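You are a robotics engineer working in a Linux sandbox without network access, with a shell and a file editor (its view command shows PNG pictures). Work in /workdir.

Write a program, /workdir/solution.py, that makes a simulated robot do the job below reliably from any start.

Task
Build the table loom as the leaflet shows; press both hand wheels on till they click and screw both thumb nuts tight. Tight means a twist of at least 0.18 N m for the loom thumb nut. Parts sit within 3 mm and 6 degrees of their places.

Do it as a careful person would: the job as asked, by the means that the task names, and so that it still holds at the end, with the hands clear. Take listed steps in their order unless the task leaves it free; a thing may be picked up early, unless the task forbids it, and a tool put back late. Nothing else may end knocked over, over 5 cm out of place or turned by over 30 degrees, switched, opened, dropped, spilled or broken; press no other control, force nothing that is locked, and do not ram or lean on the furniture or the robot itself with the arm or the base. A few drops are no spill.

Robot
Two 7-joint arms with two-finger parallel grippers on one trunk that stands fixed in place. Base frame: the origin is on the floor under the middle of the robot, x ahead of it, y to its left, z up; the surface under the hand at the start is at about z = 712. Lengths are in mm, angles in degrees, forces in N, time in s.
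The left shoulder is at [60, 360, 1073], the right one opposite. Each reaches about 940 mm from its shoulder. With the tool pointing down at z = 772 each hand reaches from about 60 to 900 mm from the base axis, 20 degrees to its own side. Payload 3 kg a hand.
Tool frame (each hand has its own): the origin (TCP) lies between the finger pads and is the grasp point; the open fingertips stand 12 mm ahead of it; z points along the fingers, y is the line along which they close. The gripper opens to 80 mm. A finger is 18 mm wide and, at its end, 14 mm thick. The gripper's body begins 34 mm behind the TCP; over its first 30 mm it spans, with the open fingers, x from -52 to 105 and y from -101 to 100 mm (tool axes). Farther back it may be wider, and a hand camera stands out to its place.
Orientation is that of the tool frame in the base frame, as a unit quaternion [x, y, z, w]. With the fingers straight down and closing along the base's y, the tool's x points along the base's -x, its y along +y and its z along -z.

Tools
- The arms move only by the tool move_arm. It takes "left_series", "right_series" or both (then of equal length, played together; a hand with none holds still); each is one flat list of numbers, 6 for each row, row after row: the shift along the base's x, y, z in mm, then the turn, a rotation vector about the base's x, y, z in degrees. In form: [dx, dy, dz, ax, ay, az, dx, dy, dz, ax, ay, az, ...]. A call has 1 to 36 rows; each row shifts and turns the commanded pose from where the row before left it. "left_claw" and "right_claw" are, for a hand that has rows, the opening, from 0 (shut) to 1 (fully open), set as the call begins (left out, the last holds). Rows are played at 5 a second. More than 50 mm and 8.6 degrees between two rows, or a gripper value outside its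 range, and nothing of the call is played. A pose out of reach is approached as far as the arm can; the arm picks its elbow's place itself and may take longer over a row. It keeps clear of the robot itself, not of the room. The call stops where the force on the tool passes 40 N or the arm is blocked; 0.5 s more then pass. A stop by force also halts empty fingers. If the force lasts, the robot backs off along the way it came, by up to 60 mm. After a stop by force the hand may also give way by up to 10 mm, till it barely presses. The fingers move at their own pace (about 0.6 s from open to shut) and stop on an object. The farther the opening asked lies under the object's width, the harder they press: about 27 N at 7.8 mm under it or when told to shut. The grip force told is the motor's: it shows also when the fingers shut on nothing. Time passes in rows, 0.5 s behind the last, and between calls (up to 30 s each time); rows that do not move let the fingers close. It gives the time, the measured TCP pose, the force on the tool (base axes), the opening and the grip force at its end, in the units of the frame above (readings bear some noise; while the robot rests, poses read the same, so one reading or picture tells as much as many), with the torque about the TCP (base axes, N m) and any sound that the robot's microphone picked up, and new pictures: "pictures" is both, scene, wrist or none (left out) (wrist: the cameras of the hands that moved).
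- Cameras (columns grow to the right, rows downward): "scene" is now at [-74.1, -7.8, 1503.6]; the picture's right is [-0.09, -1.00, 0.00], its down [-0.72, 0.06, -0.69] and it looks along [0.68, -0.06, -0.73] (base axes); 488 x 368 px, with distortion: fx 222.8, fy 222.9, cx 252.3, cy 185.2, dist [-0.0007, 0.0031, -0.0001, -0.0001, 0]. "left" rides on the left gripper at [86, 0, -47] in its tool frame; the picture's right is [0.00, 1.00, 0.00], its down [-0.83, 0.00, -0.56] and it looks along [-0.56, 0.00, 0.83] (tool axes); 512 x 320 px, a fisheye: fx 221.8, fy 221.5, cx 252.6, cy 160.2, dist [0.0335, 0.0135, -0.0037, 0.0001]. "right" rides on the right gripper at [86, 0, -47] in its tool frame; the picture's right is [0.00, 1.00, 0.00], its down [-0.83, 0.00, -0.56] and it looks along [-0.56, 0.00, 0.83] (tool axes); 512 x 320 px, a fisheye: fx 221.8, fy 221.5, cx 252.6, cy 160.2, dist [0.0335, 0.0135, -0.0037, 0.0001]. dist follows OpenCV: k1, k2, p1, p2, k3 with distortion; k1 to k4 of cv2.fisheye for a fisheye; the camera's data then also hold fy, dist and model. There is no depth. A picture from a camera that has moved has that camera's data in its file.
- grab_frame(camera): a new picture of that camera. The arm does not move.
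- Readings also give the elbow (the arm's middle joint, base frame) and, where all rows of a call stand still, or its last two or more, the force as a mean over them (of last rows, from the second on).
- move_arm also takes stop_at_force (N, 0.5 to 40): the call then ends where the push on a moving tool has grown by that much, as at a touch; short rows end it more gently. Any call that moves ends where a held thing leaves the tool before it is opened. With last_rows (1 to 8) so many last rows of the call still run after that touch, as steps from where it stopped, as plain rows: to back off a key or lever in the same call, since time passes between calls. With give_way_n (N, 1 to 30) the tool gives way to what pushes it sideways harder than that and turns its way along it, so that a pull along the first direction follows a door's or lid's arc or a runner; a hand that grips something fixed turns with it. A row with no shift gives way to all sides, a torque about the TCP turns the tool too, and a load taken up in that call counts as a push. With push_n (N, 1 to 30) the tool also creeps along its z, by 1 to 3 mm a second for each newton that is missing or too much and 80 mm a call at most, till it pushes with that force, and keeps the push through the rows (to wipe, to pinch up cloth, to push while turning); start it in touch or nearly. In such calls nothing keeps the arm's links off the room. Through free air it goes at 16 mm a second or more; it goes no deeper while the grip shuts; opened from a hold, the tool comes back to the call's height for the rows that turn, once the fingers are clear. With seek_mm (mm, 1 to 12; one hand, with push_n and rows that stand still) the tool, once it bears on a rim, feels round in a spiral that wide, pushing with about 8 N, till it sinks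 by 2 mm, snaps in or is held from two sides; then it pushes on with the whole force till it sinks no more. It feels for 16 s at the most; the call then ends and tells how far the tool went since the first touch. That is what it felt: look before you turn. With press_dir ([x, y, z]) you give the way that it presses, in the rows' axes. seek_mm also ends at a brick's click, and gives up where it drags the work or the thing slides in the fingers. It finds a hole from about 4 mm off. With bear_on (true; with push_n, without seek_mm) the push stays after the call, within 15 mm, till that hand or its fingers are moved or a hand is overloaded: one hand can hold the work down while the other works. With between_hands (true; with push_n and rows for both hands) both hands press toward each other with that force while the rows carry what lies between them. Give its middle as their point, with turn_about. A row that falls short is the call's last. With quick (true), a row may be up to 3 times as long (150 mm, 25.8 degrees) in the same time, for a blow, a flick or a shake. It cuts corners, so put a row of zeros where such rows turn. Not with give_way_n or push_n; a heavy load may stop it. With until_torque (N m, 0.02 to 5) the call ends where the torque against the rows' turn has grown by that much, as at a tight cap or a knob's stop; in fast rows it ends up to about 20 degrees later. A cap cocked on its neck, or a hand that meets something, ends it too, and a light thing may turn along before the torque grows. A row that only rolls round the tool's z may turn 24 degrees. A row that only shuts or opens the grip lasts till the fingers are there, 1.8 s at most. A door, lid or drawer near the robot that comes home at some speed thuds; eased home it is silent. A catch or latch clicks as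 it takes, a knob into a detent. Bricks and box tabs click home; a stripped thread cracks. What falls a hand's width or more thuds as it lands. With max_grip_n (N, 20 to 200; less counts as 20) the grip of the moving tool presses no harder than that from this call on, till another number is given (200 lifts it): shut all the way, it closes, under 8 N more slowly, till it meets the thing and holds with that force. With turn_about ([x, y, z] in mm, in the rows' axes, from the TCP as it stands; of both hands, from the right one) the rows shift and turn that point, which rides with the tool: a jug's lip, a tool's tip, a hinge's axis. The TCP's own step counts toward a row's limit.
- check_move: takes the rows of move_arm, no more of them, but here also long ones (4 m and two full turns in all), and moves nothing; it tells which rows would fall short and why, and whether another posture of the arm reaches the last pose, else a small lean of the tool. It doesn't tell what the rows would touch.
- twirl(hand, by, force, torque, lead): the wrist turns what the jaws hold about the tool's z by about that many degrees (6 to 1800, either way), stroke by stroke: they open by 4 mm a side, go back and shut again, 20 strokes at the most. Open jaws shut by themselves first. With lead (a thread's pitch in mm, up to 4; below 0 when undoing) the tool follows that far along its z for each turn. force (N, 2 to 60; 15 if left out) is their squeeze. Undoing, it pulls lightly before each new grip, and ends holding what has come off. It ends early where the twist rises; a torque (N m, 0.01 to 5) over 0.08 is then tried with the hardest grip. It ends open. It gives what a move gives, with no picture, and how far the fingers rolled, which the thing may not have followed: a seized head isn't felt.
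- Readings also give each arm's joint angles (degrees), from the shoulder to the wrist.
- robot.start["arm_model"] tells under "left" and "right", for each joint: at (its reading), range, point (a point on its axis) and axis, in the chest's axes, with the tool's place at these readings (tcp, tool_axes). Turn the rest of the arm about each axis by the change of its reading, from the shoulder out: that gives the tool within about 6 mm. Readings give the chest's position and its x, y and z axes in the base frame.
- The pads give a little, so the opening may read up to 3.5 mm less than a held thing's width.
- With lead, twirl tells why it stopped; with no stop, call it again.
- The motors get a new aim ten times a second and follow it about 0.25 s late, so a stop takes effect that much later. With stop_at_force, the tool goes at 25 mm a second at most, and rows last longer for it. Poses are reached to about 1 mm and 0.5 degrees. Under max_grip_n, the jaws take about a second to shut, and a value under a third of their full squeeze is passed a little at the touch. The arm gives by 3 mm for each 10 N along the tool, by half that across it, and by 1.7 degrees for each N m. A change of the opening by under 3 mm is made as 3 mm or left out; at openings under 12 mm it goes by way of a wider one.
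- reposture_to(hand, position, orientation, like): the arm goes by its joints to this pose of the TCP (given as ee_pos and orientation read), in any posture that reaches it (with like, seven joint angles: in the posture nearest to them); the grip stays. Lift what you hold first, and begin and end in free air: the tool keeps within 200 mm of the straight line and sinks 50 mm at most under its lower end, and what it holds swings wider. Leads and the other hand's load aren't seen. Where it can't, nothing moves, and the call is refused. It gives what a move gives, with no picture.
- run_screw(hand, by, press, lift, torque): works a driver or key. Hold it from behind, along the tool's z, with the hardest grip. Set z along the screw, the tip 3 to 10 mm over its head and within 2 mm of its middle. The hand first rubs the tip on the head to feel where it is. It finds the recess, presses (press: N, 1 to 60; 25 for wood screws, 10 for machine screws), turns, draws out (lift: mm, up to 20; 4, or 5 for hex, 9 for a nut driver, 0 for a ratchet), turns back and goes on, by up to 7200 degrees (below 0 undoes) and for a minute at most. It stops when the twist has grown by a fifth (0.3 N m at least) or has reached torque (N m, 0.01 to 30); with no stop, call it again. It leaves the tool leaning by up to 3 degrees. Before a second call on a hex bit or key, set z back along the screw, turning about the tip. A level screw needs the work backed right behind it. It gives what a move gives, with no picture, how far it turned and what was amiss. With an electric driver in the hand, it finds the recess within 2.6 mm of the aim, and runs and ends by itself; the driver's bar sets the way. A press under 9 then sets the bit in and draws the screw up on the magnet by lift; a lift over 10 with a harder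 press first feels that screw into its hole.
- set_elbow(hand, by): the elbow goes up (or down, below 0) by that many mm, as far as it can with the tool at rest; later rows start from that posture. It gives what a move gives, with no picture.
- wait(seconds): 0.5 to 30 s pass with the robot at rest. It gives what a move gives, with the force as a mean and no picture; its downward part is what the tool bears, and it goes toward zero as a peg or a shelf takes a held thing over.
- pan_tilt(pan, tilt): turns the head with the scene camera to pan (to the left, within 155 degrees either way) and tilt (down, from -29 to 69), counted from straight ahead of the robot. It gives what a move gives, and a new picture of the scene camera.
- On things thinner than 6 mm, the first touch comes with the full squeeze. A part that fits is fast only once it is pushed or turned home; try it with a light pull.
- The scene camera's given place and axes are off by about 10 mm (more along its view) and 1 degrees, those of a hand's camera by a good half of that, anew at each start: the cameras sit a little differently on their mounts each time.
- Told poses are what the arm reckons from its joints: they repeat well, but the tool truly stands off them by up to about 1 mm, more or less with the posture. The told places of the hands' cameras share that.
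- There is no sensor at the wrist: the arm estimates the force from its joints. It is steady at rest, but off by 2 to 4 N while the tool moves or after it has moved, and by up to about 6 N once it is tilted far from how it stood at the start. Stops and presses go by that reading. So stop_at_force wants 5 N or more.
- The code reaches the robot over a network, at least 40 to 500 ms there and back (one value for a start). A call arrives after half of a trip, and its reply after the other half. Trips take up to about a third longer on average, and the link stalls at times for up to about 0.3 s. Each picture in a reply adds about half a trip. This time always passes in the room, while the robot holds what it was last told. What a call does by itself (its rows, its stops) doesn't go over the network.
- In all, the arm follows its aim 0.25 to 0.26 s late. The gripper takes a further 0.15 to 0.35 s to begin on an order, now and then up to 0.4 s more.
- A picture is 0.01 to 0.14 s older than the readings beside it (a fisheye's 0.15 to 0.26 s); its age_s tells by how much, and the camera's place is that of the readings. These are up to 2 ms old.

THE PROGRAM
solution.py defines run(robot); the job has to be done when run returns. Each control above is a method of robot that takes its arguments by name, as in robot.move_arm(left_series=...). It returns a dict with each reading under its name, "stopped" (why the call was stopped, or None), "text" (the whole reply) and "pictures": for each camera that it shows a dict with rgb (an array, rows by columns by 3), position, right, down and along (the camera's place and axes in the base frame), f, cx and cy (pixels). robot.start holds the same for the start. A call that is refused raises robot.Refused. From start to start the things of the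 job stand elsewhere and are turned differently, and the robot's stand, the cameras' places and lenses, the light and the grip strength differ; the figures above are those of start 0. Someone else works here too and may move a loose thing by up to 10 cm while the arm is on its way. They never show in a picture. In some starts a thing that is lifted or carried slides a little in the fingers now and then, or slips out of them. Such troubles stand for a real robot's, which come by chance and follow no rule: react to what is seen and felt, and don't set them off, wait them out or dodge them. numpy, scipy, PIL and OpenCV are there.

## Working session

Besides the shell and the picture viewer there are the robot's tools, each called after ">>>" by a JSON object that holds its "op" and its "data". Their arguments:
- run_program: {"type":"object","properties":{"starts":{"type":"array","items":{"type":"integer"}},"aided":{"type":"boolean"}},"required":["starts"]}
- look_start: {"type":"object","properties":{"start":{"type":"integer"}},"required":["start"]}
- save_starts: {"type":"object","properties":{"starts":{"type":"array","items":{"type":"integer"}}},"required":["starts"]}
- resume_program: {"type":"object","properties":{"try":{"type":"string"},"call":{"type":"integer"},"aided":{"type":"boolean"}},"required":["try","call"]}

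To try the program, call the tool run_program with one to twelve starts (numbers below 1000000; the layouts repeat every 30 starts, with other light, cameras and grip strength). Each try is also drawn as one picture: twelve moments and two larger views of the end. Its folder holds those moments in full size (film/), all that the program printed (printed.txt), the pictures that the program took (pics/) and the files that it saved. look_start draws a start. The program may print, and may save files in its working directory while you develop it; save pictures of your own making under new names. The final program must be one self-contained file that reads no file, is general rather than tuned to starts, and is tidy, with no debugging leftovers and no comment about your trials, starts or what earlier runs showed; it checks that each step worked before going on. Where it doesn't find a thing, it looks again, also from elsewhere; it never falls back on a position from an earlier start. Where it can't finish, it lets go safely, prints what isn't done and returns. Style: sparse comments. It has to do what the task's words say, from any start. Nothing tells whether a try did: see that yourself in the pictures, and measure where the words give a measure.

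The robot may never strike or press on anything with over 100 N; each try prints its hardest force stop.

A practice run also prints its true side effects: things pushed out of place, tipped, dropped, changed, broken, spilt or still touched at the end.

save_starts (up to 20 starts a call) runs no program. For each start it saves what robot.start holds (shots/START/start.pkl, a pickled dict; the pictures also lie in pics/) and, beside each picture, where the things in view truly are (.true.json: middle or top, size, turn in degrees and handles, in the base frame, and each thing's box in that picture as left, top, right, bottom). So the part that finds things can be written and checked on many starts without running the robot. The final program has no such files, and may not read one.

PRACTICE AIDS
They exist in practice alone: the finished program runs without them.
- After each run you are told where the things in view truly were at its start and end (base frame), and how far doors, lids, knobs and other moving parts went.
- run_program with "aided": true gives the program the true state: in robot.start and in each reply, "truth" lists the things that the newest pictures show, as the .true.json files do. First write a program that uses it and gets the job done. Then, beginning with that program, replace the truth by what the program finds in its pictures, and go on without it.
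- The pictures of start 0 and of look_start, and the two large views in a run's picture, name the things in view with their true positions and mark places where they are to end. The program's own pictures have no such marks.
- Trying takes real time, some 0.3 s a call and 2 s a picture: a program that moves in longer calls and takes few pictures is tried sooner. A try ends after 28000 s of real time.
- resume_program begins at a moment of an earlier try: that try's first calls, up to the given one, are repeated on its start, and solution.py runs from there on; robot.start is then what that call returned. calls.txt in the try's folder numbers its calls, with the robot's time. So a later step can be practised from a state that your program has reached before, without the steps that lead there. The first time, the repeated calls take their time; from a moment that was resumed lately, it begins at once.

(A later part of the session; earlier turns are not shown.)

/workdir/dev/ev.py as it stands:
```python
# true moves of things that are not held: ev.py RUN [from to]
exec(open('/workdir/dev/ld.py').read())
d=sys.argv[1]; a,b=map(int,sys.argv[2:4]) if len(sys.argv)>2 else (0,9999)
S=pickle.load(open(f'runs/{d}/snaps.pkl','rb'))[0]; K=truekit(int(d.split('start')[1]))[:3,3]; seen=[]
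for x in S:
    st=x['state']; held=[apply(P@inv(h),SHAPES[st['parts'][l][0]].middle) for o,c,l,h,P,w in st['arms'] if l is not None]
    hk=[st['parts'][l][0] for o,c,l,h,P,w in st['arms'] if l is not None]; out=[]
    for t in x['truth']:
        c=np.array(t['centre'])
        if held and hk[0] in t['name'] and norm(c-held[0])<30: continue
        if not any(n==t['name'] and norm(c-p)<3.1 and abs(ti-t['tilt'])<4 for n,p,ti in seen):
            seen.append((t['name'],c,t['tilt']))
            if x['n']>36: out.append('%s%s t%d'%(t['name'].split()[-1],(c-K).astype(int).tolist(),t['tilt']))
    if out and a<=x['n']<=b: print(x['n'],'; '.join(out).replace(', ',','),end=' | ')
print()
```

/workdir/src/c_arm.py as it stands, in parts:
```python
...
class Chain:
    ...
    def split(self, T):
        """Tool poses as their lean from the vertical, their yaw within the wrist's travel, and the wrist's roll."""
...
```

```bash
cd /workdir; f(){ awk -v a=$2 -v b=$3 '$1>=a && $1<=b' runs/$1/log.txt | grep -v "kit \[\|track\|wound" | sed -E 's/^ *([0-9]+) +[0-9.]+ +\. move_arm . \[[-0-9.]+ [-0-9.]+ ([-0-9.]+)\] F (\[[^]]*\]) T ([-0-9.]+) w ([0-9.]+)/\1 \3 \4 w\5/; s/^ *([0-9]+) +[0-9.]+ +/\1 /; s/\.[0-9]\]/]/; s/\[(-?[0-9]+)\.[0-9] (-?[0-9]+)\.[0-9] /[\1 \2 /; s/stopped in (row [0-9]+).*/\1/; s/ +$//' | cut -c1-90 | tr '\n' ';'; echo; echo; }; f 024_start71 946 1076; f 024_start64 455 683; f 024_start75 867 1119; f 024_start73 480 700 | cut -c1-2500
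```

```text
946 shows_seated -> True;946 ===== near nut cpu 142;946 tighten near nut;950 [1 -1 0] 0.42 w38.4;960 [2 -1 -1] 0.29 w25.1 row 9;962 twist right 0.34;963 [0 0 -0] 0.29 w23.6;964 [0 0 -1] 0.24 w23.6;965 [1 -1 -1] 0.27 w23.6;966 [0 -2 -0] 0.26 w23.6;967 [-0 0 -0] 0.31 w23.6;968 [0 0 -0] 0.34 w23.6;969 [1 -2 -0] 0.35 w23.6;970 [0 -0 -0] 0.36 w23.6;971 [1 -1 -0] 0.46 w23.6;972 [0 0 -1] 0.45 w23.6;973 [0 -1 -2] 0.44 w23.6;974 [0 -1 -2] 0.39 w23.6;975 [-0 -2 -0] 0.42 w23.6;976 [-0 -1 -0] 0.39 w23.6;977 [1 -1 -1] 0.43 w23.6;978 [0 -3 -0] 0.41 w23.6;979 [0 -4 1] 0.39 w23.6;980 [-0 -4 0] 0.38 w23.6;981 [-0 -3 -0] 0.4 w23.6;982 [0 -3 -0] 0.37 w23.6;983 [-0 -3 -0] 0.3 w23.6;984 [0 -3 -2] 0.38 w23.6;985 [1 -3 -2] 0.35 w23.6;986 [0 -3 -2] 0.33 w23.6;987 [0 -4 -2] 0.37 w23.6;988 [0 -5 -2] 0.38 w23.6;989 [2 -1 -1] 0.34 w33.5;990 [0 1 -0] 0.33 w33.5;990 twist -> False;1028 [3 0 0] 0.51 w25.2 row 10;1030 twist right 0.35;1031 [0 -0 -1] 0.4 w24.8;1032 [0 0 -1] 0.41 w24.8;1033 [0 -1 -0] 0.45 w24.8;1034 [1 -0 -0] 0.41 w24.8;1035 [0 -0 -0] 0.34 w24.8;1036 [1 0 -1] 0.42 w24.8;1037 [0 0 -0] 0.41 w24.8;1038 [2 -1 -0] 0.32 w24.8;1039 [1 -2 0] 0.29 w24.8;1040 [0 -1 0] 0.3 w24.8;1041 [0 -1 0] 0.26 w24.8;1042 [0 -1 -0] 0.28 w24.8;1043 [0 -1 -0] 0.23 w24.8;1044 [-0 -3 -1] 0.29 w24.8;1045 [1 -1 -1] 0.33 w24.8;1046 [0 -1 -0] 0.37 w24.8;1047 [1 -1 -0] 0.32 w24.8;1048 [2 -4 -0] 0.31 w24.8;1049 [1 -2 -0] 0.31 w24.8;1050 [1 -1 -0] 0.32 w24.8;1051 [0 -4 -0] 0.34 w24.8;1052 [1 -1 -2] 0.29 w24.8;1053 [0 -2 -1] 0.35 w24.8;1054 [1 -1 -2] 0.38 w24.8;1055 [1 -1 -1] 0.27 w24.8;1056 [1 -1 -0] 0.19 w24.8;1057 [1 -1 -0] 0.22 w33.8;1058 [0 -1 -0] 0.45 w33.8;1058 twist -> False;1064 [2 -0 -2] 0.21 w23.6 row 11;1066 twist right 0.34;1067 [0 2 -3] 0.39 w24.4;1068 [0 1 -0] 0.61 w24.4;1069 [0 0 -0] 0.57 w24.4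;1070 [0 -1 -1] 0.63 w24.4;1071 [0 -1 -0] 0.72 w24.4;1072 [0 -0 -0] 0.37 w34.4;1073 [0 -1 -3] 0.4 w34.4;1073 twist -> True;1076 shows_seated -> True;1076 ===== shuttle cpu 142;1076 carry shuttle[-181 -113 -6] (shuttle);1076 inspect shuttle[-181 -113 -6];

455 shows_seated -> True;455 ===== far nut cpu 67;455 tighten far nut;459 [-0 1 2] 0.24 w37.5;485 [-0 1 -0] 0.08 w25.1 row 3;487 twist right 0.12;488 [0 2 -0] 0.04 w24.9;489 [0 0 -0] 0.15 w24.9;490 [-0 1 -0] 0.09 w24.9;491 [-1 1 1] 0.17 w24.9;492 [-0 0 1] 0.04 w24.9;493 [-0 0 0] 0.12 w24.9;494 [-1 1 0] 0.07 w24.9;495 [-0 2 1] 0.18 w24.9;496 [-0 0 0] 0.2 w24.9;497 [-0 0 0] 0.03 w24.9;498 [-0 1 1] 0.18 w24.9;499 [-1 1 -0] 0.18 w24.9;500 [-1 1 -0] 0.08 w24.9;501 [-1 0 0] 0.15 w24.9;502 [0 1 -0] 0.17 w24.9;503 [-0 1 1] 0.07 w24.9;504 [-0 1 0] 0.1 w24.9;505 [0 1 0] 0.16 w24.9;506 [1 0 0] 0.04 w24.9;507 [0 0 -0] 0.28 w24.9;508 [0 1 -0] 0.34 w24.9;509 [0 0 1] -0.07 w24.9;510 [-0 2 -0] 0.11 w24.9;511 [-0 0 -0] 0.03 w24.9;512 [-0 1 -0] 0.24 w24.9;513 [-0 0 -0] 0.14 w24.9;514 [0 0 -0] 0.23 w33.9;515 [-0 0 -0] -0.01 w33.9;515 twist -> False;517 [0 1 -0] 0.41 w25.0 row 3;519 twist right 0.10;520 [-0 0 1] 0.0 w25.0;521 [-0 1 -1] 0.03 w25.0;522 [-0 1 1] 0.22 w25.0;523 [-0 0 0] 0.09 w25.0;524 [-0 0 1] 0.0 w25.0;525 [-0 2 -0] 0.25 w25.0;526 [-1 0 0] 0.07 w25.0;527 [-0 0 1] 0.11 w25.0;528 [-0 0 1] 0.17 w25.0;529 [1 1 1] 0.17 w25.0;530 [0 1 1] -0.04 w25.0;531 [-0 1 0] 0.35 w25.0;532 [-0 1 0] 0.17 w25.0;533 [-0 -0 0] 0.19 w25.0;534 [-0 1 0] 0.1 w25.0;535 [-0 1 0] 0.17 w25.0;536 [-0 1 0] 0.24 w25.0;537 [-0 0 0] 0.33 w25.0;538 [0 1 0] 0.14 w25.0;539 [0 0 0] 0.1 w25.0;540 [0 -0 0] 0.08 w25.0;541 [-0 0 0] -0.06 w25.0;542 [-0 1 1] 0.15 w25.0;543 [-1 1 1] 0.16 w25.0;544 [-0 1 1] 0.09 w25.0;545 [-0 0 0] 0.0 w25.0;546 [-0 0 0] -0.01 w34.0;547 [-0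 0 1] 0.09 w34.0;547 twist -> False;553 [0 1 0] 0.03 w25.2 row 16;555 twist right 0.09;556 [-0 1 1] -0.08 w24.2;557 [0 0 0] 0.16 w23.4;558 [0 1 1] 0.1 w23.4;559 [-0 0 0] 0.12 w23.4;560 [-0 2 1] 0.17 w23.4;561 [-0 1 1] 0.01 w23.4;562 [-0 0 1] 0.13 w23.4;563 [0 0 1] 0.15 w23.4;564 [0 2 0] 0.15 w23.4;565 [0 0 1] 0.08 w23.4;566 [0 1 1] 0.21 w23.4;567 [0 0 1] 0.06 w23.4;568 [-0 0 0] 0.07 w23.4;569 [-1 1 0] 0.06 w23.4;570 [-1 0 0] 0.09 w23.4;571 [0 1 0] 0.09 w23.4;572 [0 0 0] 0.18 w23.4;573 [-0 -0 0] 0.06 w23.4;574 [-0 1 0] 0.16 w23.4;575 [-1 0 1] 0.08 w23.4;576 [-0 1 1] 0.15 w23.4;577 [0 1 1] 0.24 w23.4;578 [0 0 1] 0.15 w23.4;579 [-0 1 1] 0.22 w23.4;580 [0 0 1] 0.12 w23.4;581 [-2 1 0] -0.02 w23.4;582 [-1 0 0] 0.18 w34.4;583 [0 1 0] 0.16 w34.4;583 twist -> False;589 [0 0 1] 0.05 w23.6 row 8;591 twist right 0.07;592 [-0 2 1] 0.06 w24.4;593 [0 2 0] 0.11 w24.4;594 [0 1 -0] 0.29 w24.4;595 [0 0 1] 0.03 w24.4;596 [0 1 1] -0.07 w24.4;597 [0 1 1] 0.13 w24.4;598 [0 1 0] 0.13 w24.4;599 [1 0 1] -0.11 w24.4;600 [0 1 2] 0.07 w24.4;601 [0 1 1] -0.03 w24.4;602 [0 1 1] 0.08 w24.4;603 [1 0 -0] 0.08 w24.4;604 [0 1 0] 0.07 w24.4;605 [0 0 1] 0.14 w24.4;606 [0 1 1] 0.09 w24.4;607 [-0 2 1] 0.05 w24.4;608 [0 0 1] 0.01 w24.4;609 [0 0 0] 0.07 w24.4;610 [1 2 2] 0.02 w24.4;611 [0 1 1] 0.04 w24.4;612 [-0 0 0] 0.03 w24.4;613 [-0 1 0] 0.16 w24.4;614 [0 1 1] -0.07 w24.4;615 [0 1 0] 0.21 w24.3;616 [-0 1 1] 0.07 w24.3;617 [-0 2 0] 0.16 w24.3;618 [-0 2 0] 0.17 w34.3;619 [-0 1 1] 0.04 w34.3;619 twist -> False;629 [0 1 1] 0.11 w25.1 row 11;631 twist right 0.06;632 [0 1 0] 0.14 w25.0;633 [0 1 -0] 0.08 w25.0;634 [-0 0 1] 0.3 w25.0;635 [-0 3 1] 0.23 w25.0;636 [-0 2 0] 0.12 w25.0;637 [0 0 2] 0.02 w25.0;638 [0 1 1] 0.01 w25.0;639 [-0 2 -0] 0.14 w25.0;640 [0 1 -0] 0.06 w25.0;641 [0 1 1] 0.13 w25.0;642 [-0 1 0] 0.13 w25.0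;643 [-0 1 1] -0.02 w25.0;644 [0 1 1] 0.11 w25.0;645 [-0 2 0] 0.04 w25.0;646 [-0 1 1] -0.09 w25.0;647 [0 1 0] 0.01 w25.0;648 [0 1 0] 0.2 w25.0;649 [-0 1 1] 0.01 w25.0;650 [0 1 0] -0.05 w25.0;651 [0 1 0] -0.04 w25.0;652 [-0 1 1] 0.08 w25.0;653 [-0 1 0] 0.13 w25.0;654 [-0 2 1] 0.1 w25.0;655 [-0 0 1] -0.02 w25.0;656 [-0 1 0] -0.01 w25.0;657 [-0 -0 0] 0.14 w25.0;658 [-0 0 0] 0.14 w34.0;659 [-0 2 0] 0.08 w34.0;659 twist -> False;661 [0 2 0] 0.12 w23.6 row 3;663 twist right 0.07;664 [0 1 0] 0.22 w24.6;665 [-0 2 0] 0.16 w24.3;666 [0 2 0] -0.13 w23.9;667 [0 2 1] -0.08 w23.4;668 [-0 -0 0] 0.11 w23.4;669 [-0 0 0] 0.24 w23.4;670 [-0 1 0] 0.25 w23.4;671 [-0 0 0] 0.16 w23.4;672 [-0 1 0] 0.22 w23.4;673 [0 2 0] 0.31 w23.4;674 [-0 1 0] 0.32 w23.4;675 [-0 2 1] 0.38 w23.4;676 [1 0 0] 0.32 w23.4;677 [0 1 1] 0.5 w23.4;678 [0 1 1] 0.64 w23.5;679 [0 1 1] 0.17 w34.5;680 [0 1 1] -0.02 w34.5;680 twist -> True;683 shows_seated -> True;683 ===== near nut cpu 68;683 carry nut[118 -361 -13] (near nut);683 inspect nut[118 -361 -13];

867 shows_seated -> True;867 ===== near nut cpu 68;867 tighten near nut;871 [0 -2 1] 0.26 w38.0;873 [0 0 0] 0.38 w23.5 row 8;875 twist right 0.26;876 [1 -0 0] 0.6 w25.2;877 [1 0 0] 0.65 w25.2;878 [2 1 0] 0.49 w25.2;879 [2 0 -0] 0.5 w25.2;880 [3 0 -0] 0.58 w25.2;881 [2 -0 -0] 0.49 w25.2;882 [2 -0 -0] 0.4 w25.2;883 [2 -0 0] 0.3 w25.2;884 [1 -0 0] 0.32 w25.2;885 [1 -0 0] 0.27 w25.2;886 [1 0 1] 0.32 w25.2;887 [-0 -2 1] 0.32 w25.2;888 [0 -1 1] 0.29 w25.2;889 [-0 -0 0] 0.24 w25.2;890 [1 0 -0] 0.22 w25.2;891 [1 -0 -0] 0.35 w25.2;892 [1 -1 -1] 0.3 w25.2;893 [1 -0 -1] 0.31 w25.2;894 [1 -0 -0] 0.34 w25.2;895 [0 -1 -0] 0.27 w25.2;896 [1 -1 -1] 0.37 w25.2;897 [1 -1 -1] 0.38 w25.2;898 [1 -1 -0] 0.49 w25.2;899 [0 -2 0] 0.46 w25.2;900 [1 -1 0] 0.35 w25.2;901 [0 -0 0] 0.38 w25.2;902 [1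 -1 0] 0.37 w34.2;903 [0 -1 1] 0.3 w34.2;903 twist -> False;905 [0 -3 -2] 0.36 w23.8 row 9;907 twist right 0.28;908 [1 -1 -1] 0.3 w25.2;909 [1 -1 -1] 0.41 w25.2;910 [1 -1 -1] 0.46 w25.2;911 [1 -0 -2] 0.43 w25.2;912 [1 -0 -2] 0.44 w25.2;913 [1 0 -1] 0.36 w25.2;914 [1 0 -0] 0.34 w25.2;915 [1 0 -0] 0.41 w25.2;916 [1 0 -0] 0.37 w25.2;917 [0 -0 -0] 0.4 w25.2;918 [-0 0 -0] 0.43 w25.2;919 [-0 -0 0] 0.46 w25.2;920 [0 -0 0] 0.43 w25.2;921 [0 -0 -0] 0.4 w25.2;922 [0 -0 0] 0.24 w25.2;923 [1 -1 0] 0.22 w25.2;924 [0 -0 1] 0.24 w25.2;925 [0 -0 1] 0.2 w24.9;926 [-0 -0 0] 0.22 w24.9;927 [0 -1 -0] 0.32 w24.9;928 [0 -0 1] 0.3 w24.9;929 [-0 0 0] 0.14 w24.9;930 [-1 -0 0] 0.24 w24.9;931 [-0 -1 0] 0.22 w24.9;932 [0 -0 0] 0.26 w24.9;933 [0 -1 -0] 0.14 w24.9;934 [0 -1 -0] 0.13 w33.9;935 [2 -2 -1] 0.36 w33.9;935 twist -> False;941 [0 0 -0] 0.47 w25.2 row 5;943 twist right 0.29;944 [-0 1 0] 0.29 w23.5;945 [-1 0 0] 0.4 w23.5;946 [-1 0 0] 0.37 w23.5;947 [-0 -0 0] 0.44 w23.5;948 [-0 0 0] 0.45 w23.5;949 [-0 0 -0] 0.51 w23.5;950 [0 0 -0] 0.53 w23.5;951 [0 1 -0] 0.44 w23.5;952 [0 1 -1] 0.52 w23.5;953 [1 0 -0] 0.51 w23.5;954 [1 0 -0] 0.52 w23.5;955 [1 0 -1] 0.44 w23.5;956 [0 0 -0] 0.56 w23.5;957 [-0 1 -0] 0.59 w23.5;958 [0 1 -0] 0.49 w23.5;959 [0 -0 -0] 0.42 w23.5;960 [-0 0 -0] 0.44 w23.5;961 [-0 1 0] 0.36 w23.5;962 [0 0 -0] 0.25 w23.5;963 [1 1 -0] 0.36 w23.5;964 [0 1 -0] 0.38 w23.5;965 [0 0 -1] 0.31 w23.5;966 [0 -0 -0] 0.25 w23.5;967 [0 0 -1] 0.24 w23.5;968 [0 0 -1] 0.3 w23.5;969 [2 -0 -0] 0.36 w23.5;970 [1 0 -0] 0.36 w33.6;971 [-0 -1 -0] 0.41 w33.6;971 twist -> False;977 [1 1 -0] 0.5 w23.8 row 10;979 twist right 0.31;980 [0 0 0] 0.34 w25.2;981 [0 0 0] 0.4 w25.2;982 [0 0 1] 0.36 w25.2;983 [0 0 1] 0.34 w25.2;984 [1 0 1] 0.33 w25.2;985 [0 0 0] 0.35 w25.2;986 [0 0 1] 0.45 w25.2;987 [0 1 1] 0.33 w25.2;988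 [-0 0 0] 0.39 w25.2;989 [-0 -0 0] 0.39 w25.2;990 [0 -0 0] 0.35 w25.2;991 [1 0 0] 0.3 w25.2;992 [2 1 0] 0.31 w25.2;993 [1 0 -0] 0.43 w25.2;994 [0 0 1] 0.39 w25.2;995 [0 0 0] 0.43 w25.2;996 [1 -0 0] 0.23 w25.2;997 [0 0 0] 0.27 w25.2;998 [0 0 0] 0.36 w25.2;999 [-0 -0 0] 0.29 w25.2;1000 [-0 -0 0] 0.29 w25.2;1001 [-0 0 -0] 0.24 w25.2;1002 [0 0 -1] 0.13 w25.2;1003 [0 -1 -1] 0.26 w25.2;1004 [-0 -0 -1] 0.25 w25.2;1005 [-0 0 -1] 0.31 w25.2;1006 [-0 0 -0] 0.3 w34.2;1007 [0 -1 -1] 0.23 w34.2;1007 twist -> False;1033 [0 1 1] 0.49 w23.5 row 4;1035 twist right 0.36;1036 [0 -1 -0] 0.2 w25.2;1037 [1 -1 -1] 0.34 w25.2;1038 [0 -1 -0] 0.26 w25.2;1039 [0 -1 -0] 0.3 w25.2;1040 [0 -0 -0] 0.28 w25.2;1041 [0 -1 -1] 0.45 w25.2;1042 [0 -1 -0] 0.34 w25.2;1043 [0 -1 0] 0.3 w25.2;1044 [0 -0 -0] 0.28 w25.2;1045 [0 -0 -0] 0.23 w25.2;1046 [1 -1 -1] 0.25 w25.2;1047 [0 -0 -1] 0.35 w25.2;1048 [1 -0 -1] 0.42 w25.2;1049 [1 -1 -0] 0.33 w25.2;1050 [1 -1 0] 0.33 w25.2;1051 [1 -1 0] 0.43 w25.2;1052 [1 0 1] 0.42 w25.2;1053 [1 -0 1] 0.39 w25.2;1054 [1 -0 1] 0.45 w25.2;1055 [2 -0 1] 0.41 w25.2;1056 [1 -1 2] 0.39 w25.2;1057 [2 -2 1] 0.29 w25.2;1058 [2 -0 0] 0.34 w25.2;1059 [0 -0 0] 0.39 w25.2;1060 [1 -0 -0] 0.34 w25.2;1061 [1 -1 1] 0.41 w25.2;1062 [1 -1 1] 0.4 w34.2;1063 [1 -1 -0] 0.27 w34.2;1063 twist -> False;1069 [1 -1 -0] 0.31 w25.2 row 3;1071 twist right 0.36;1072 [1 0 0] 0.31 w25.2;1073 [1 -0 -0] 0.35 w25.2;1074 [1 -0 -1] 0.31 w25.2;1075 [0 -1 -0] 0.26 w25.2;1076 [0 -1 -1] 0.22 w25.2;1077 [1 -0 -1] 0.31 w25.2;1078 [1 -1 -2] 0.31 w25.2;1079 [2 -1 -2] 0.26 w25.2;1080 [2 -1 -1] 0.27 w25.2;1081 [1 -1 -2] 0.26 w25.2;1082 [1 -2 -2] 0.16 w25.2;1083 [1 -2 -1] 0.11 w25.2;1084 [1 -1 -1] 0.06 w25.2;1085 [1 -1 -1] 0.09 w25.2;1086 [1 -2 -0] 0.1 w25.2;1087 [0 -1 -0] 0.21 w25.2;1088 [0 -1 -0] 0.35 w25.2;1089 [0 -0 0] 0.36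 w25.2;1090 [0 -0 0] 0.35 w25.2;1091 [0 -0 -0] 0.36 w25.2;1092 [0 0 0] 0.43 w25.2;1093 [-0 -0 0] 0.28 w25.2;1094 [-0 -0 -0] 0.28 w25.2;1095 [-0 -0 -1] 0.27 w25.2;1096 [0 -1 -1] 0.23 w25.2;1097 [0 -1 -0] 0.28 w25.2;1098 [-1 -2 -0] 0.27 w34.2;1099 [0 -0 -1] 0.37 w34.2;1099 twist -> False;1105 [0 0 -0] 0.5 w24.1 row 4;1107 twist right 0.36;1108 [2 -1 -0] 0.24 w24.4;1109 [0 -2 2] 0.34 w23.8;1110 [0 -2 2] 0.25 w23.5;1111 [1 -2 2] 0.37 w23.5;1112 [0 -1 3] 0.47 w23.5;1113 [-0 -0 2] 0.64 w23.5;1114 [0 0 1] 0.67 w23.5;1115 [0 0 -1] 0.38 w34.5;1116 [1 1 -2] 0.31 w34.5;1116 twist -> True;1119 shows_seated -> True;1119 ===== shuttle cpu 69;1119 carry shuttle[-204 -117 -5] (shuttle);1119 inspect shuttle[-204 -117 -5];

486 [-1 -0 -0] 0.19 w24.9 row 12;488 twist right 0.11;489 [-0 0 -1] 0.07 w24.6;490 [-0 0 0] 0.1 w24.6;491 [-1 1 0] 0.03 w24.6;492 [-1 0 -0] 0.03 w24.6;493 [-1 -0 -0] 0.07 w24.6;494 [0 0 -0] 0.04 w24.6;495 [0 1 -1] 0.08 w24.6;496 [-1 1 -1] 0.01 w24.6;497 [-2 -0 0] 0.07 w24.6;498 [-1 -0 -1] 0.07 w24.6;499 [-1 0 0] 0.11 w24.6;500 [-1 -1 0] 0.09 w24.6;501 [-1 -0 0] 0.07 w24.6;502 [-0 0 -0] 0.08 w24.6;503 [-2 -1 0] 0.18 w24.6;504 [0 -0 0] 0.16 w24.6;505 [-0 0 -0] 0.13 w24.6;506 [-1 -1 0] 0.13 w24.6;507 [1 -1 -0] 0.11 w24.6;508 [0 0 0] 0.07 w24.6;509 [-2 -1 1] 0.1 w24.6;510 [-2 -0 0] 0.05 w24.6;511 [-1 0 0] 0.03 w24.6;512 [-1 -0 -0] 0.05 w24.6;513 [-0 -0 1] 0.08 w24.6;514 [-1 -1 -2] 0.09 w24.6;515 [-0 -1 -1] 0.12 w34.5;516 [-1 1 -1] 0.17 w34.5;516 twist -> False;526 [0 -0 0] 0.13 w23.5 row 6;528 twist right 0.09;529 [0 1 -0] 0.03 w23.5;530 [0 1 0] 0.02 w23.5;531 [0 3 0] 0.16 w23.5;532 [-0 1 0] 0.09 w23.5;533 [0 1 0] 0.07 w23.5;534 [0 0 -0] 0.08 w23.5;535 [-0 0 0] 0.1 w23.5;536 [-0 -0 0] 0.14 w23.5;537 [0 0 -0] 0.21 w23.5;538 [0 -0 -0] 0.13 w23.5;539 [1 -1 -0] 0.06 w23.5;540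 [-1 -0 -0] 0.06 w23.5;541 [-1 -0 -0] 0.0 w23.5;542 [-1 -0 -0] 0.03 w23.5;543 [-1 0 0] 0.0 w23.5;544 [-1 -1 -1] 0.01 w23.5;545 [-1 -0 0] 0.02 w23.5;546 [-0 1 -0] 0.01 w23.5;547 [0 1 0] 0.03 w23.5;548 [-0 0 -0] 0.05 w23.5;549 [-1 -0 -0] 0.01 w23.5;550 [-0 -0 -0] -0.04 w23.5;551 [0 1 0] -0.07 w23.5;552 [-0 0 0] -0.01 w23.5;553 [-1 0 1] -0.01 w23.5;554 [-1 0 1] 0.08 w23.5;555 [-1 0 0] 0.07 w34.5;556 [-0 0 -0] -0.01 w34.5;556 twist -> False;558 [-0 0 1] 0.25 w24.6 row 10;560 twist right 0.08;561 [-0 0 -0] 0.11 w24.9;562 [-0 1 -0] 0.22 w24.9;563 [0 1 0] 0.15 w24.6;564 [-0 0 -1] 0.02 w24.4;565 [-0 0 0] -0.03 w24.1;566 [-0 -0 1] -0.1 w23.8;567 [0 0 0] 0.14 w23.5;568 [-0 0 0] 0.22 w23.5;569 [-1 -0 -0] 0.15 w23.5;570 [-1 -0 -0] 0.28 w23.5;571 [0 -0 -0] 0.37 w23.5;572 [-0 -1 0] 0.37 w23.5;573 [-0 -0 0] 0.12 w34.5;574 [-0 0 -0] 0.11 w34.5;574 twist -> True;577 shows_seated -> True;577 ===== near nut cpu 70;577 carry nut[-83 -362 -7] (near nut);577 inspect nut[-83 -362 -7];584 identify (v580,v584) nut[-83 -361 -7] mark 1.57 rival 1.21 up [0.0 -0.0 1.0];584 inspect -> nut[-83 -361 -7] up[0.0 -0.0 1.0]TRUE err[-145.0 -361.8 -124.9] yaw 0.4/81 ;584 plan -> r c1.3 w24 o40 pick(l0 y140 m41) put(l0 y139 m43) hold[0 -0 10] near nut;584 grasp nut[-83 -361 -7] move;590 [-0 0 1] 0.08 w39.7;592 [0 -0 -1] -0.01 w23.2;592 put right [-60 0 124] [0.0 0.0 11.0];594 gauge nut v594 marks 1.43 1.42 1.42 [-0 0 -0.1 -0.0 0.1 
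```

```bash
cd /workdir; export OMP_NUM_THREADS=1 OPENBLAS_NUM_THREADS=1; sed -n '1064p' runs/024_start71/calls.txt | cut -c1-300; W=150 ./L 024_start74 538 625 "wound\|^ *[0-9]* *[0-9.]* *\. " | head -48; python3 dev/ev.py 024_start74 540 3200 | cut -c1-600
```

```text
1064 1825.9 s move_arm
538 !! TROUBLE lost the nut
538 ===== far nut
538 search nut nut[-200.6 -211.2 78.1]
542 identify (v542,v540) nut[-166.3 -218.7 -11.4] mark 1.48 rival 1.44 up [0 0 1.0]
542 discover -> nut[-104.4 -347.7 -7.1] nut[-166.3 -218.7 -11.4]
542 straighten
542 carry nut[-166.3 -218.7 -11.4] (far nut)
542 inspect nut[-166.3 -218.7 -11.4]
544 track nut (v544) mark 1.51 [0 -0.2 0.1 1.6 0.3 -0.1] TRUE err[0.8 0.2 -1.4] yaw 179.0/53 tilt 2.6/180
546 track nut (v544,v546) mark 1.40 [-0.3 -0.2 0 1.2 1.8 0] TRUE err[0.8 0.6 -1.4] yaw 179.2/53 tilt 2.3/180
546 identify (v544,v546) nut[-166.6 -218.8 -11.4] mark 1.30 rival 1.26 up [0 0 1.0]
548 track nut (v544,v546,v548) mark 1.40 [0.1 -0.2 -0.1 0 1.5 0.2] TRUE err[0.8 1.0 -0.9] yaw 179.2/53 tilt 3.2/180
548 identify (v544,v546,v548) nut[-166.5 -219.2 -7.3] mark 1.27 rival 1.27 up [0 0 -1.0]
550 track nut (v544,v546,v548,v550) mark 1.37 [0 0.2 0 -3.0 -2.7 0.1] TRUE err[0.9 0.7 -1.5] yaw 179.1/53 tilt 1.0/180
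550 identify (v544,v546,v548,v550) nut[-166.6 -218.9 -7.3] mark 1.26 rival 1.22 up [0 0 -1.0]
550 inspect -> nut[-166.6 -218.9 -11.4] up[0 0 1.0]TRUE err[0.9 0.7 -1.5] yaw 179.1/53 tilt 1.0/180
550 plan -> r c2.3 w24 o40 pick(l0 y0 m38) put(l0 y179 m21) hold[0 0 13.0] far nut
550 grasp nut[-166.6 -218.9 -11.4] move
552 track nut (v552) mark 1.55 [-0.1 0.3 -0.1 -0.1 0.1 -0.1] TRUE err[1.0 1.3 -1.7] yaw 179.4/53 tilt 1.1/180
556 put right [60.0 0 124.5] [0 0 11.0]
559 gauge nut v559 marks 1.26 1.26 1.28 [0.1 -0.1 -0.2 0 0.7 0]   TRUE err[-0.4 0 -1.8] yaw 0.2/54 tilt 0.7/179
561 gauge nut v561 marks 1.29 1.29 1.30 [0.2 0.1 0.1 0 -0.3 0]   TRUE err[-1.2 0.7 -1.3] yaw 0.2/54 tilt 0.1/179
563 lower -> True miss[0.6 -1.1 0.3 0.1 -0.1 0.2]
566 track nut (v566) mark 0.91 [2.7 -2.2 -1.2 0.3 0.8 0] TRUE err[-0.3 2.5 1.1] yaw 179.9/53 tilt 0.9/134
566 track nut (v566) mark 1.24 [2.2 -2.5 -2.5 0 3.2 0] TRUE err[-0.7 2.2 -0.3] yaw 180.0/53 tilt 3.2/134
566 shows_seated -> False !!
568 track nut (v566,v568) mark 0.79 [2.2 -1.7 -1.4 0.3 0.7 0] TRUE err[-0.9 2.4 0.4] yaw 180.0/53 tilt 0.7/134
568 track nut (v566,v568) mark 0.95 [0.7 -1.3 -3.4 9.2 11.4 -0.4] TRUE err[-2.5 2.9 -1.6] yaw 0.5/53 tilt 14.7/134
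568 shows_seated -> False !!
570 track nut (v566,v568,v570) mark 0.51 [-0.2 0.1 -1.0 0 0.3 0] TRUE err[-3.5 5.3 0.8] yaw 179.9/53 tilt 0.4/134
570 track nut (v566,v568,v570) mark 0.80 [0.8 -2.3 -3.4 9.8 10.6 0] TRUE err[-2.5 2.9 -1.7] yaw 0.8/53 tilt 14.5/134
570 shows_seated -> False !!
570 !! TROUBLE the nut does not sit right
570 ===== far nut
570 carry nut[60.8 -2.3 121.1] (far nut)
570 inspect nut[60.8 -2.3 121.1]
572 track nut (v572) mark 0.72 [0.3 0.7 -0.3 0 1.5 0.3] TRUE err[-1.9 3.3 -2.1] yaw 1.2/53 tilt 15.6/134
574 track nut (v572,v574) mark 1.08 [1.3 -0.2 0.4 0.5 -0.5 -0.2] TRUE err[-1.1 2.6 -1.0] yaw 0.7/53 tilt 14.5/134
574 identify (v572,v574) nut[58.6 -3.2 6.5] mark 0.00 rival 0.00 up [0 0 -1.0]
574 inspect -> nut[62.1 -2.5 121.5] up[0.2 -0.2 1.0]TRUE err[-1.1 2.6 -1.0] yaw 0.7/53 tilt 14.5/134
574 plan -> r c1.5 w24 o40 pick(l1 y-40 m21) put(l14 y49 m29) hold[1.6 -1.3 9.7] far nut
574 grasp nut[62.1 -2.5 121.5] move
576 track nut (v576) mark 0.80 [-0.9 1.3 -0.1 0 -0.1 -0.5] TRUE err[-1.5 3.1 -1.4] yaw 0.3/53 tilt 14.4/134
580 put right [60.0 0 124.5] [0 0 11.0]
582 gauge nut v582 marks 0.37 0.57 0.75 [-2.9 0 -5.4 0 5.9 0] MOVED  TRUE err[-0.5 0 3.7] yaw 90.1/158 tilt 5.9/147
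584 gauge nut v584 marks 0.73 0.72 0.84 [0.1 0 0.2 0 0.3 0]   TRUE err[-0.8 0.1 3.5] yaw 89.8/159 tilt 0.8/153
587 lower -> True miss[0 0.5 2.1 0.3 -0.2 -0.2]
590 track nut (v590) mark 0.77 [0.8 0.5 1.3 -2.5 1.7 0] TRUE err[0.1 -0.2 3.2] yaw 90.1/159 tilt 3.0/155
540 nut[-167,-218,-8] t180 | 566 nut[65,-3,125] t134 | 590 nut[63,3,125] t155 | 949 nut[63,2,118] t180 | 1169 key[62,98,55] t18 | 1964 nut[61,-1,118] t180 | 2267 key[61,99,51] t0 | 3136 rod[2,61,42] t90 | 
```

```bash
cd /workdir; for a in "71 1066" "64 663" "75 1107"; do set -- $a; grep "^$2 " runs/024_start$1/calls.txt; done; cat > solution.py <<'EOF'
import numpy as np
def run(robot):
    last=[None]
    def show(tag,r):
        k=sorted([int(x) for x in t['centre']]+[t['tilt']] for t in r['truth'] if 'key' in t['name'] or 'nut' in t['name'])
        print(tag,r['right_ft_torque'][2],r['right_width'],[x for x in k if x not in (last[0] or [])],[l[:40] for l in r['text'].split('\n') if l.startswith('heard')]); last[0]=k
    def mv(tag,deg,**k):
        r=robot.move_arm(right_series=[0,0,0,0,0,-deg],pictures='both',**k); show(tag,r); return r['right_ft_torque'][2]
    rest=np.mean([mv('0',0),robot.start['right_ft_torque'][2]])
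    mv('grip',0,right_claw=0,max_grip_n=36); b=0
    for k in range(18):
        b=b+1 if mv('t',3)-rest>.28 else 0
        if b==2: break
    mv('open',0,right_claw=34/80)
    mv('still',0)
EOF
```

```text
1066 1830.0 s move_arm
663 1073.2 s move_arm
1107 1505.5 s move_arm
```

>>> {"op": "resume_program", "data": {"try": "024_start71", "call": 1066, "aided": true}}

```text
start 71: the program ran to its end; ended at 1839 s after 7 calls; force stops 0; side effects: none; picture: runs/025_start71/film.png
truly, at the start (base frame, mm): loom side middle [665.0, 235.0, 784.0], turned 0.0 degrees; loom side middle [665.0, 175.0, 784.0], turned 0.0 degrees; loom beam middle [727.0, -285.0, 731.0], turned -90.0 degrees; loom rod middle [735.0, -405.0, 726.0], turned -90.0 degrees; blue heddle middle [740.0, 115.0, 757.0], turned -90.0 degrees; loom beam middle [727.0, -345.0, 731.0], turned -90.0 degrees; loom rod middle [735.0, -455.0, 726.0], turned -90.0 degrees; yellow heddle middle [740.0, 60.0, 757.0], turned -90.0 degrees; bearing key middle [834.0, -22.0, 725.0], turned 1.0 degrees; bearing key middle [576.0, 114.0, 727.0], turned 109.0 degrees; bearing key middle [637.0, 133.0, 731.0], turned -139.0 degrees; bearing key middle [603.0, 20.0, 731.0], turned 105.0 degrees; loom top bar middle [543.0, -80.0, 731.0], turned 0.0 degrees; loom shuttle middle [534.0, -224.0, 726.0], turned -174.0 degrees; loom hand wheel middle [580.0, -284.0, 738.0], turned -90.0 degrees; loom thumb nut middle [515.0, -326.0, 724.0], turned 148.0 degrees
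truly, at the end (base frame, mm): loom side middle [644.0, -109.0, 789.0], turned -92.0 degrees; loom side middle [763.0, -113.0, 788.0], turned 88.0 degrees; loom beam middle [699.0, -10.0, 762.0], turned -91.0 degrees; loom rod middle [706.0, -50.0, 774.0], turned -92.0 degrees; blue heddle middle [704.0, -95.0, 791.0], turned -92.0 degrees; loom beam middle [693.0, -210.0, 762.0], turned -92.0 degrees; loom rod middle [702.0, -172.0, 774.0], turned -92.0 degrees; yellow heddle middle [703.0, -127.0, 791.0], turned -92.0 degrees; bearing key middle [737.0, -40.0, 745.0], turned -2.0 degrees; bearing key middle [608.0, -52.0, 731.0], turned 139.0 degrees; bearing key middle [640.0, -209.0, 783.0], turned -92.0 degrees; bearing key middle [760.0, -212.0, 783.0], turned -92.0 degrees; loom top bar middle [703.0, -111.0, 839.0], turned -92.0 degrees; loom shuttle middle [517.0, -218.0, 726.0], turned -176.0 degrees; loom hand wheel middle [625.0, -8.0, 762.0], turned -91.0 degrees; loom thumb nut middle [763.0, -113.0, 850.0], turned 32.0 degrees
0 0.41 33.7 [[608, -52, 731, 90], [640, -209, 783, 0], [738, -40, 745, 180], [760, -212, 783, 0], [763, -112, 850, 0]] []
grip 0.42 24.4 [[737, -40, 745, 180]] []
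t 0.55 24.4 [] []
t 0.7 24.4 [[763, -113, 850, 0]] []
t 0.7 24.4 [] []
open 0.5 34.4 [] []
still 0.51 34.4 [] []
```

```bash
cd /workdir && ls && wc -l src/*.py dev/*.py && cat mk.py
```

```text
L
S
dev
mk.py
pics
runs
shots
solution.py
src
src_015
src_020
src_021
start0
tab.py
tmp
up.py
   231 src/a_geom.py
    81 src/b_parts.py
   188 src/c_arm.py
   134 src/d_view.py
   159 src/e_fit.py
   151 src/f_find.py
   278 src/g_plan.py
   233 src/h_look.py
   381 src/i_build.py
     1 dev/am.py
    41 dev/ba.py
    29 dev/ba2.py
    50 dev/cam.py
    11 dev/e1.py
    58 dev/e2.py
    30 dev/e3.py
     5 dev/ed.py
    15 dev/ev.py
    67 dev/ld.py
    30 dev/lib0.py
   145 dev/log.py
     5 dev/m.py
    17 dev/marks.py
    28 dev/ov.py
     6 dev/p0.py
     6 dev/t1.py
    15 dev/t10.py
    14 dev/t11.py
    18 dev/t12.py
    21 dev/t13.py
    51 dev/t14.py
    34 dev/t15.py
    80 dev/t16.py
    12 dev/t17.py
    32 dev/t18.py
    20 dev/t19.py
     8 dev/t2.py
    18 dev/t20.py
    18 dev/t21.py
     8 dev/t22.py
     8 dev/t3.py
    11 dev/t4.py
     9 dev/t5.py
    32 dev/t6.py
    10 dev/t7.py
    13 dev/t8.py
    15 dev/t9.py
     6 dev/tr.py
    47 dev/two.py
    47 dev/two2.py
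    11 dev/v.py
    25 dev/x0.py
    17 dev/x1.py
    26 dev/x2.py
    37 dev/x3.py
    32 dev/x4.py
    27 dev/x5.py
    21 dev/x6.py
    16 dev/x7.py
    12 dev/x8.py
  3151 total
# python3 mk.py [final] [stop=word] [resume=run:call] [extra=file]
import sys,glob,pickle,base64
a=dict((x+'=').split('=')[:2] for x in sys.argv[1:])
s='\n'.join(open(f).read() for f in sorted(glob.glob('/workdir/src/*.py')))
if 'final' not in a:
    R=None
    if 'resume' in a:
        d,n=a['resume'].split(':'); st=pickle.load(open(f'/workdir/runs/{d}/snaps.pkl','rb'))[1]
        R=base64.b64encode(pickle.dumps((int(n),st[int(n)]))).decode()
    s+='\nSTOP=%r\nRESUME=%r\n'%(a.get('stop'),R)+open('/workdir/dev/am.py').read()+open('/workdir/dev/log.py').read()
    if 'extra' in a: s+=open(a['extra']).read()
open('/workdir/solution.py','w').write(s); compile(s,'s','exec')
```

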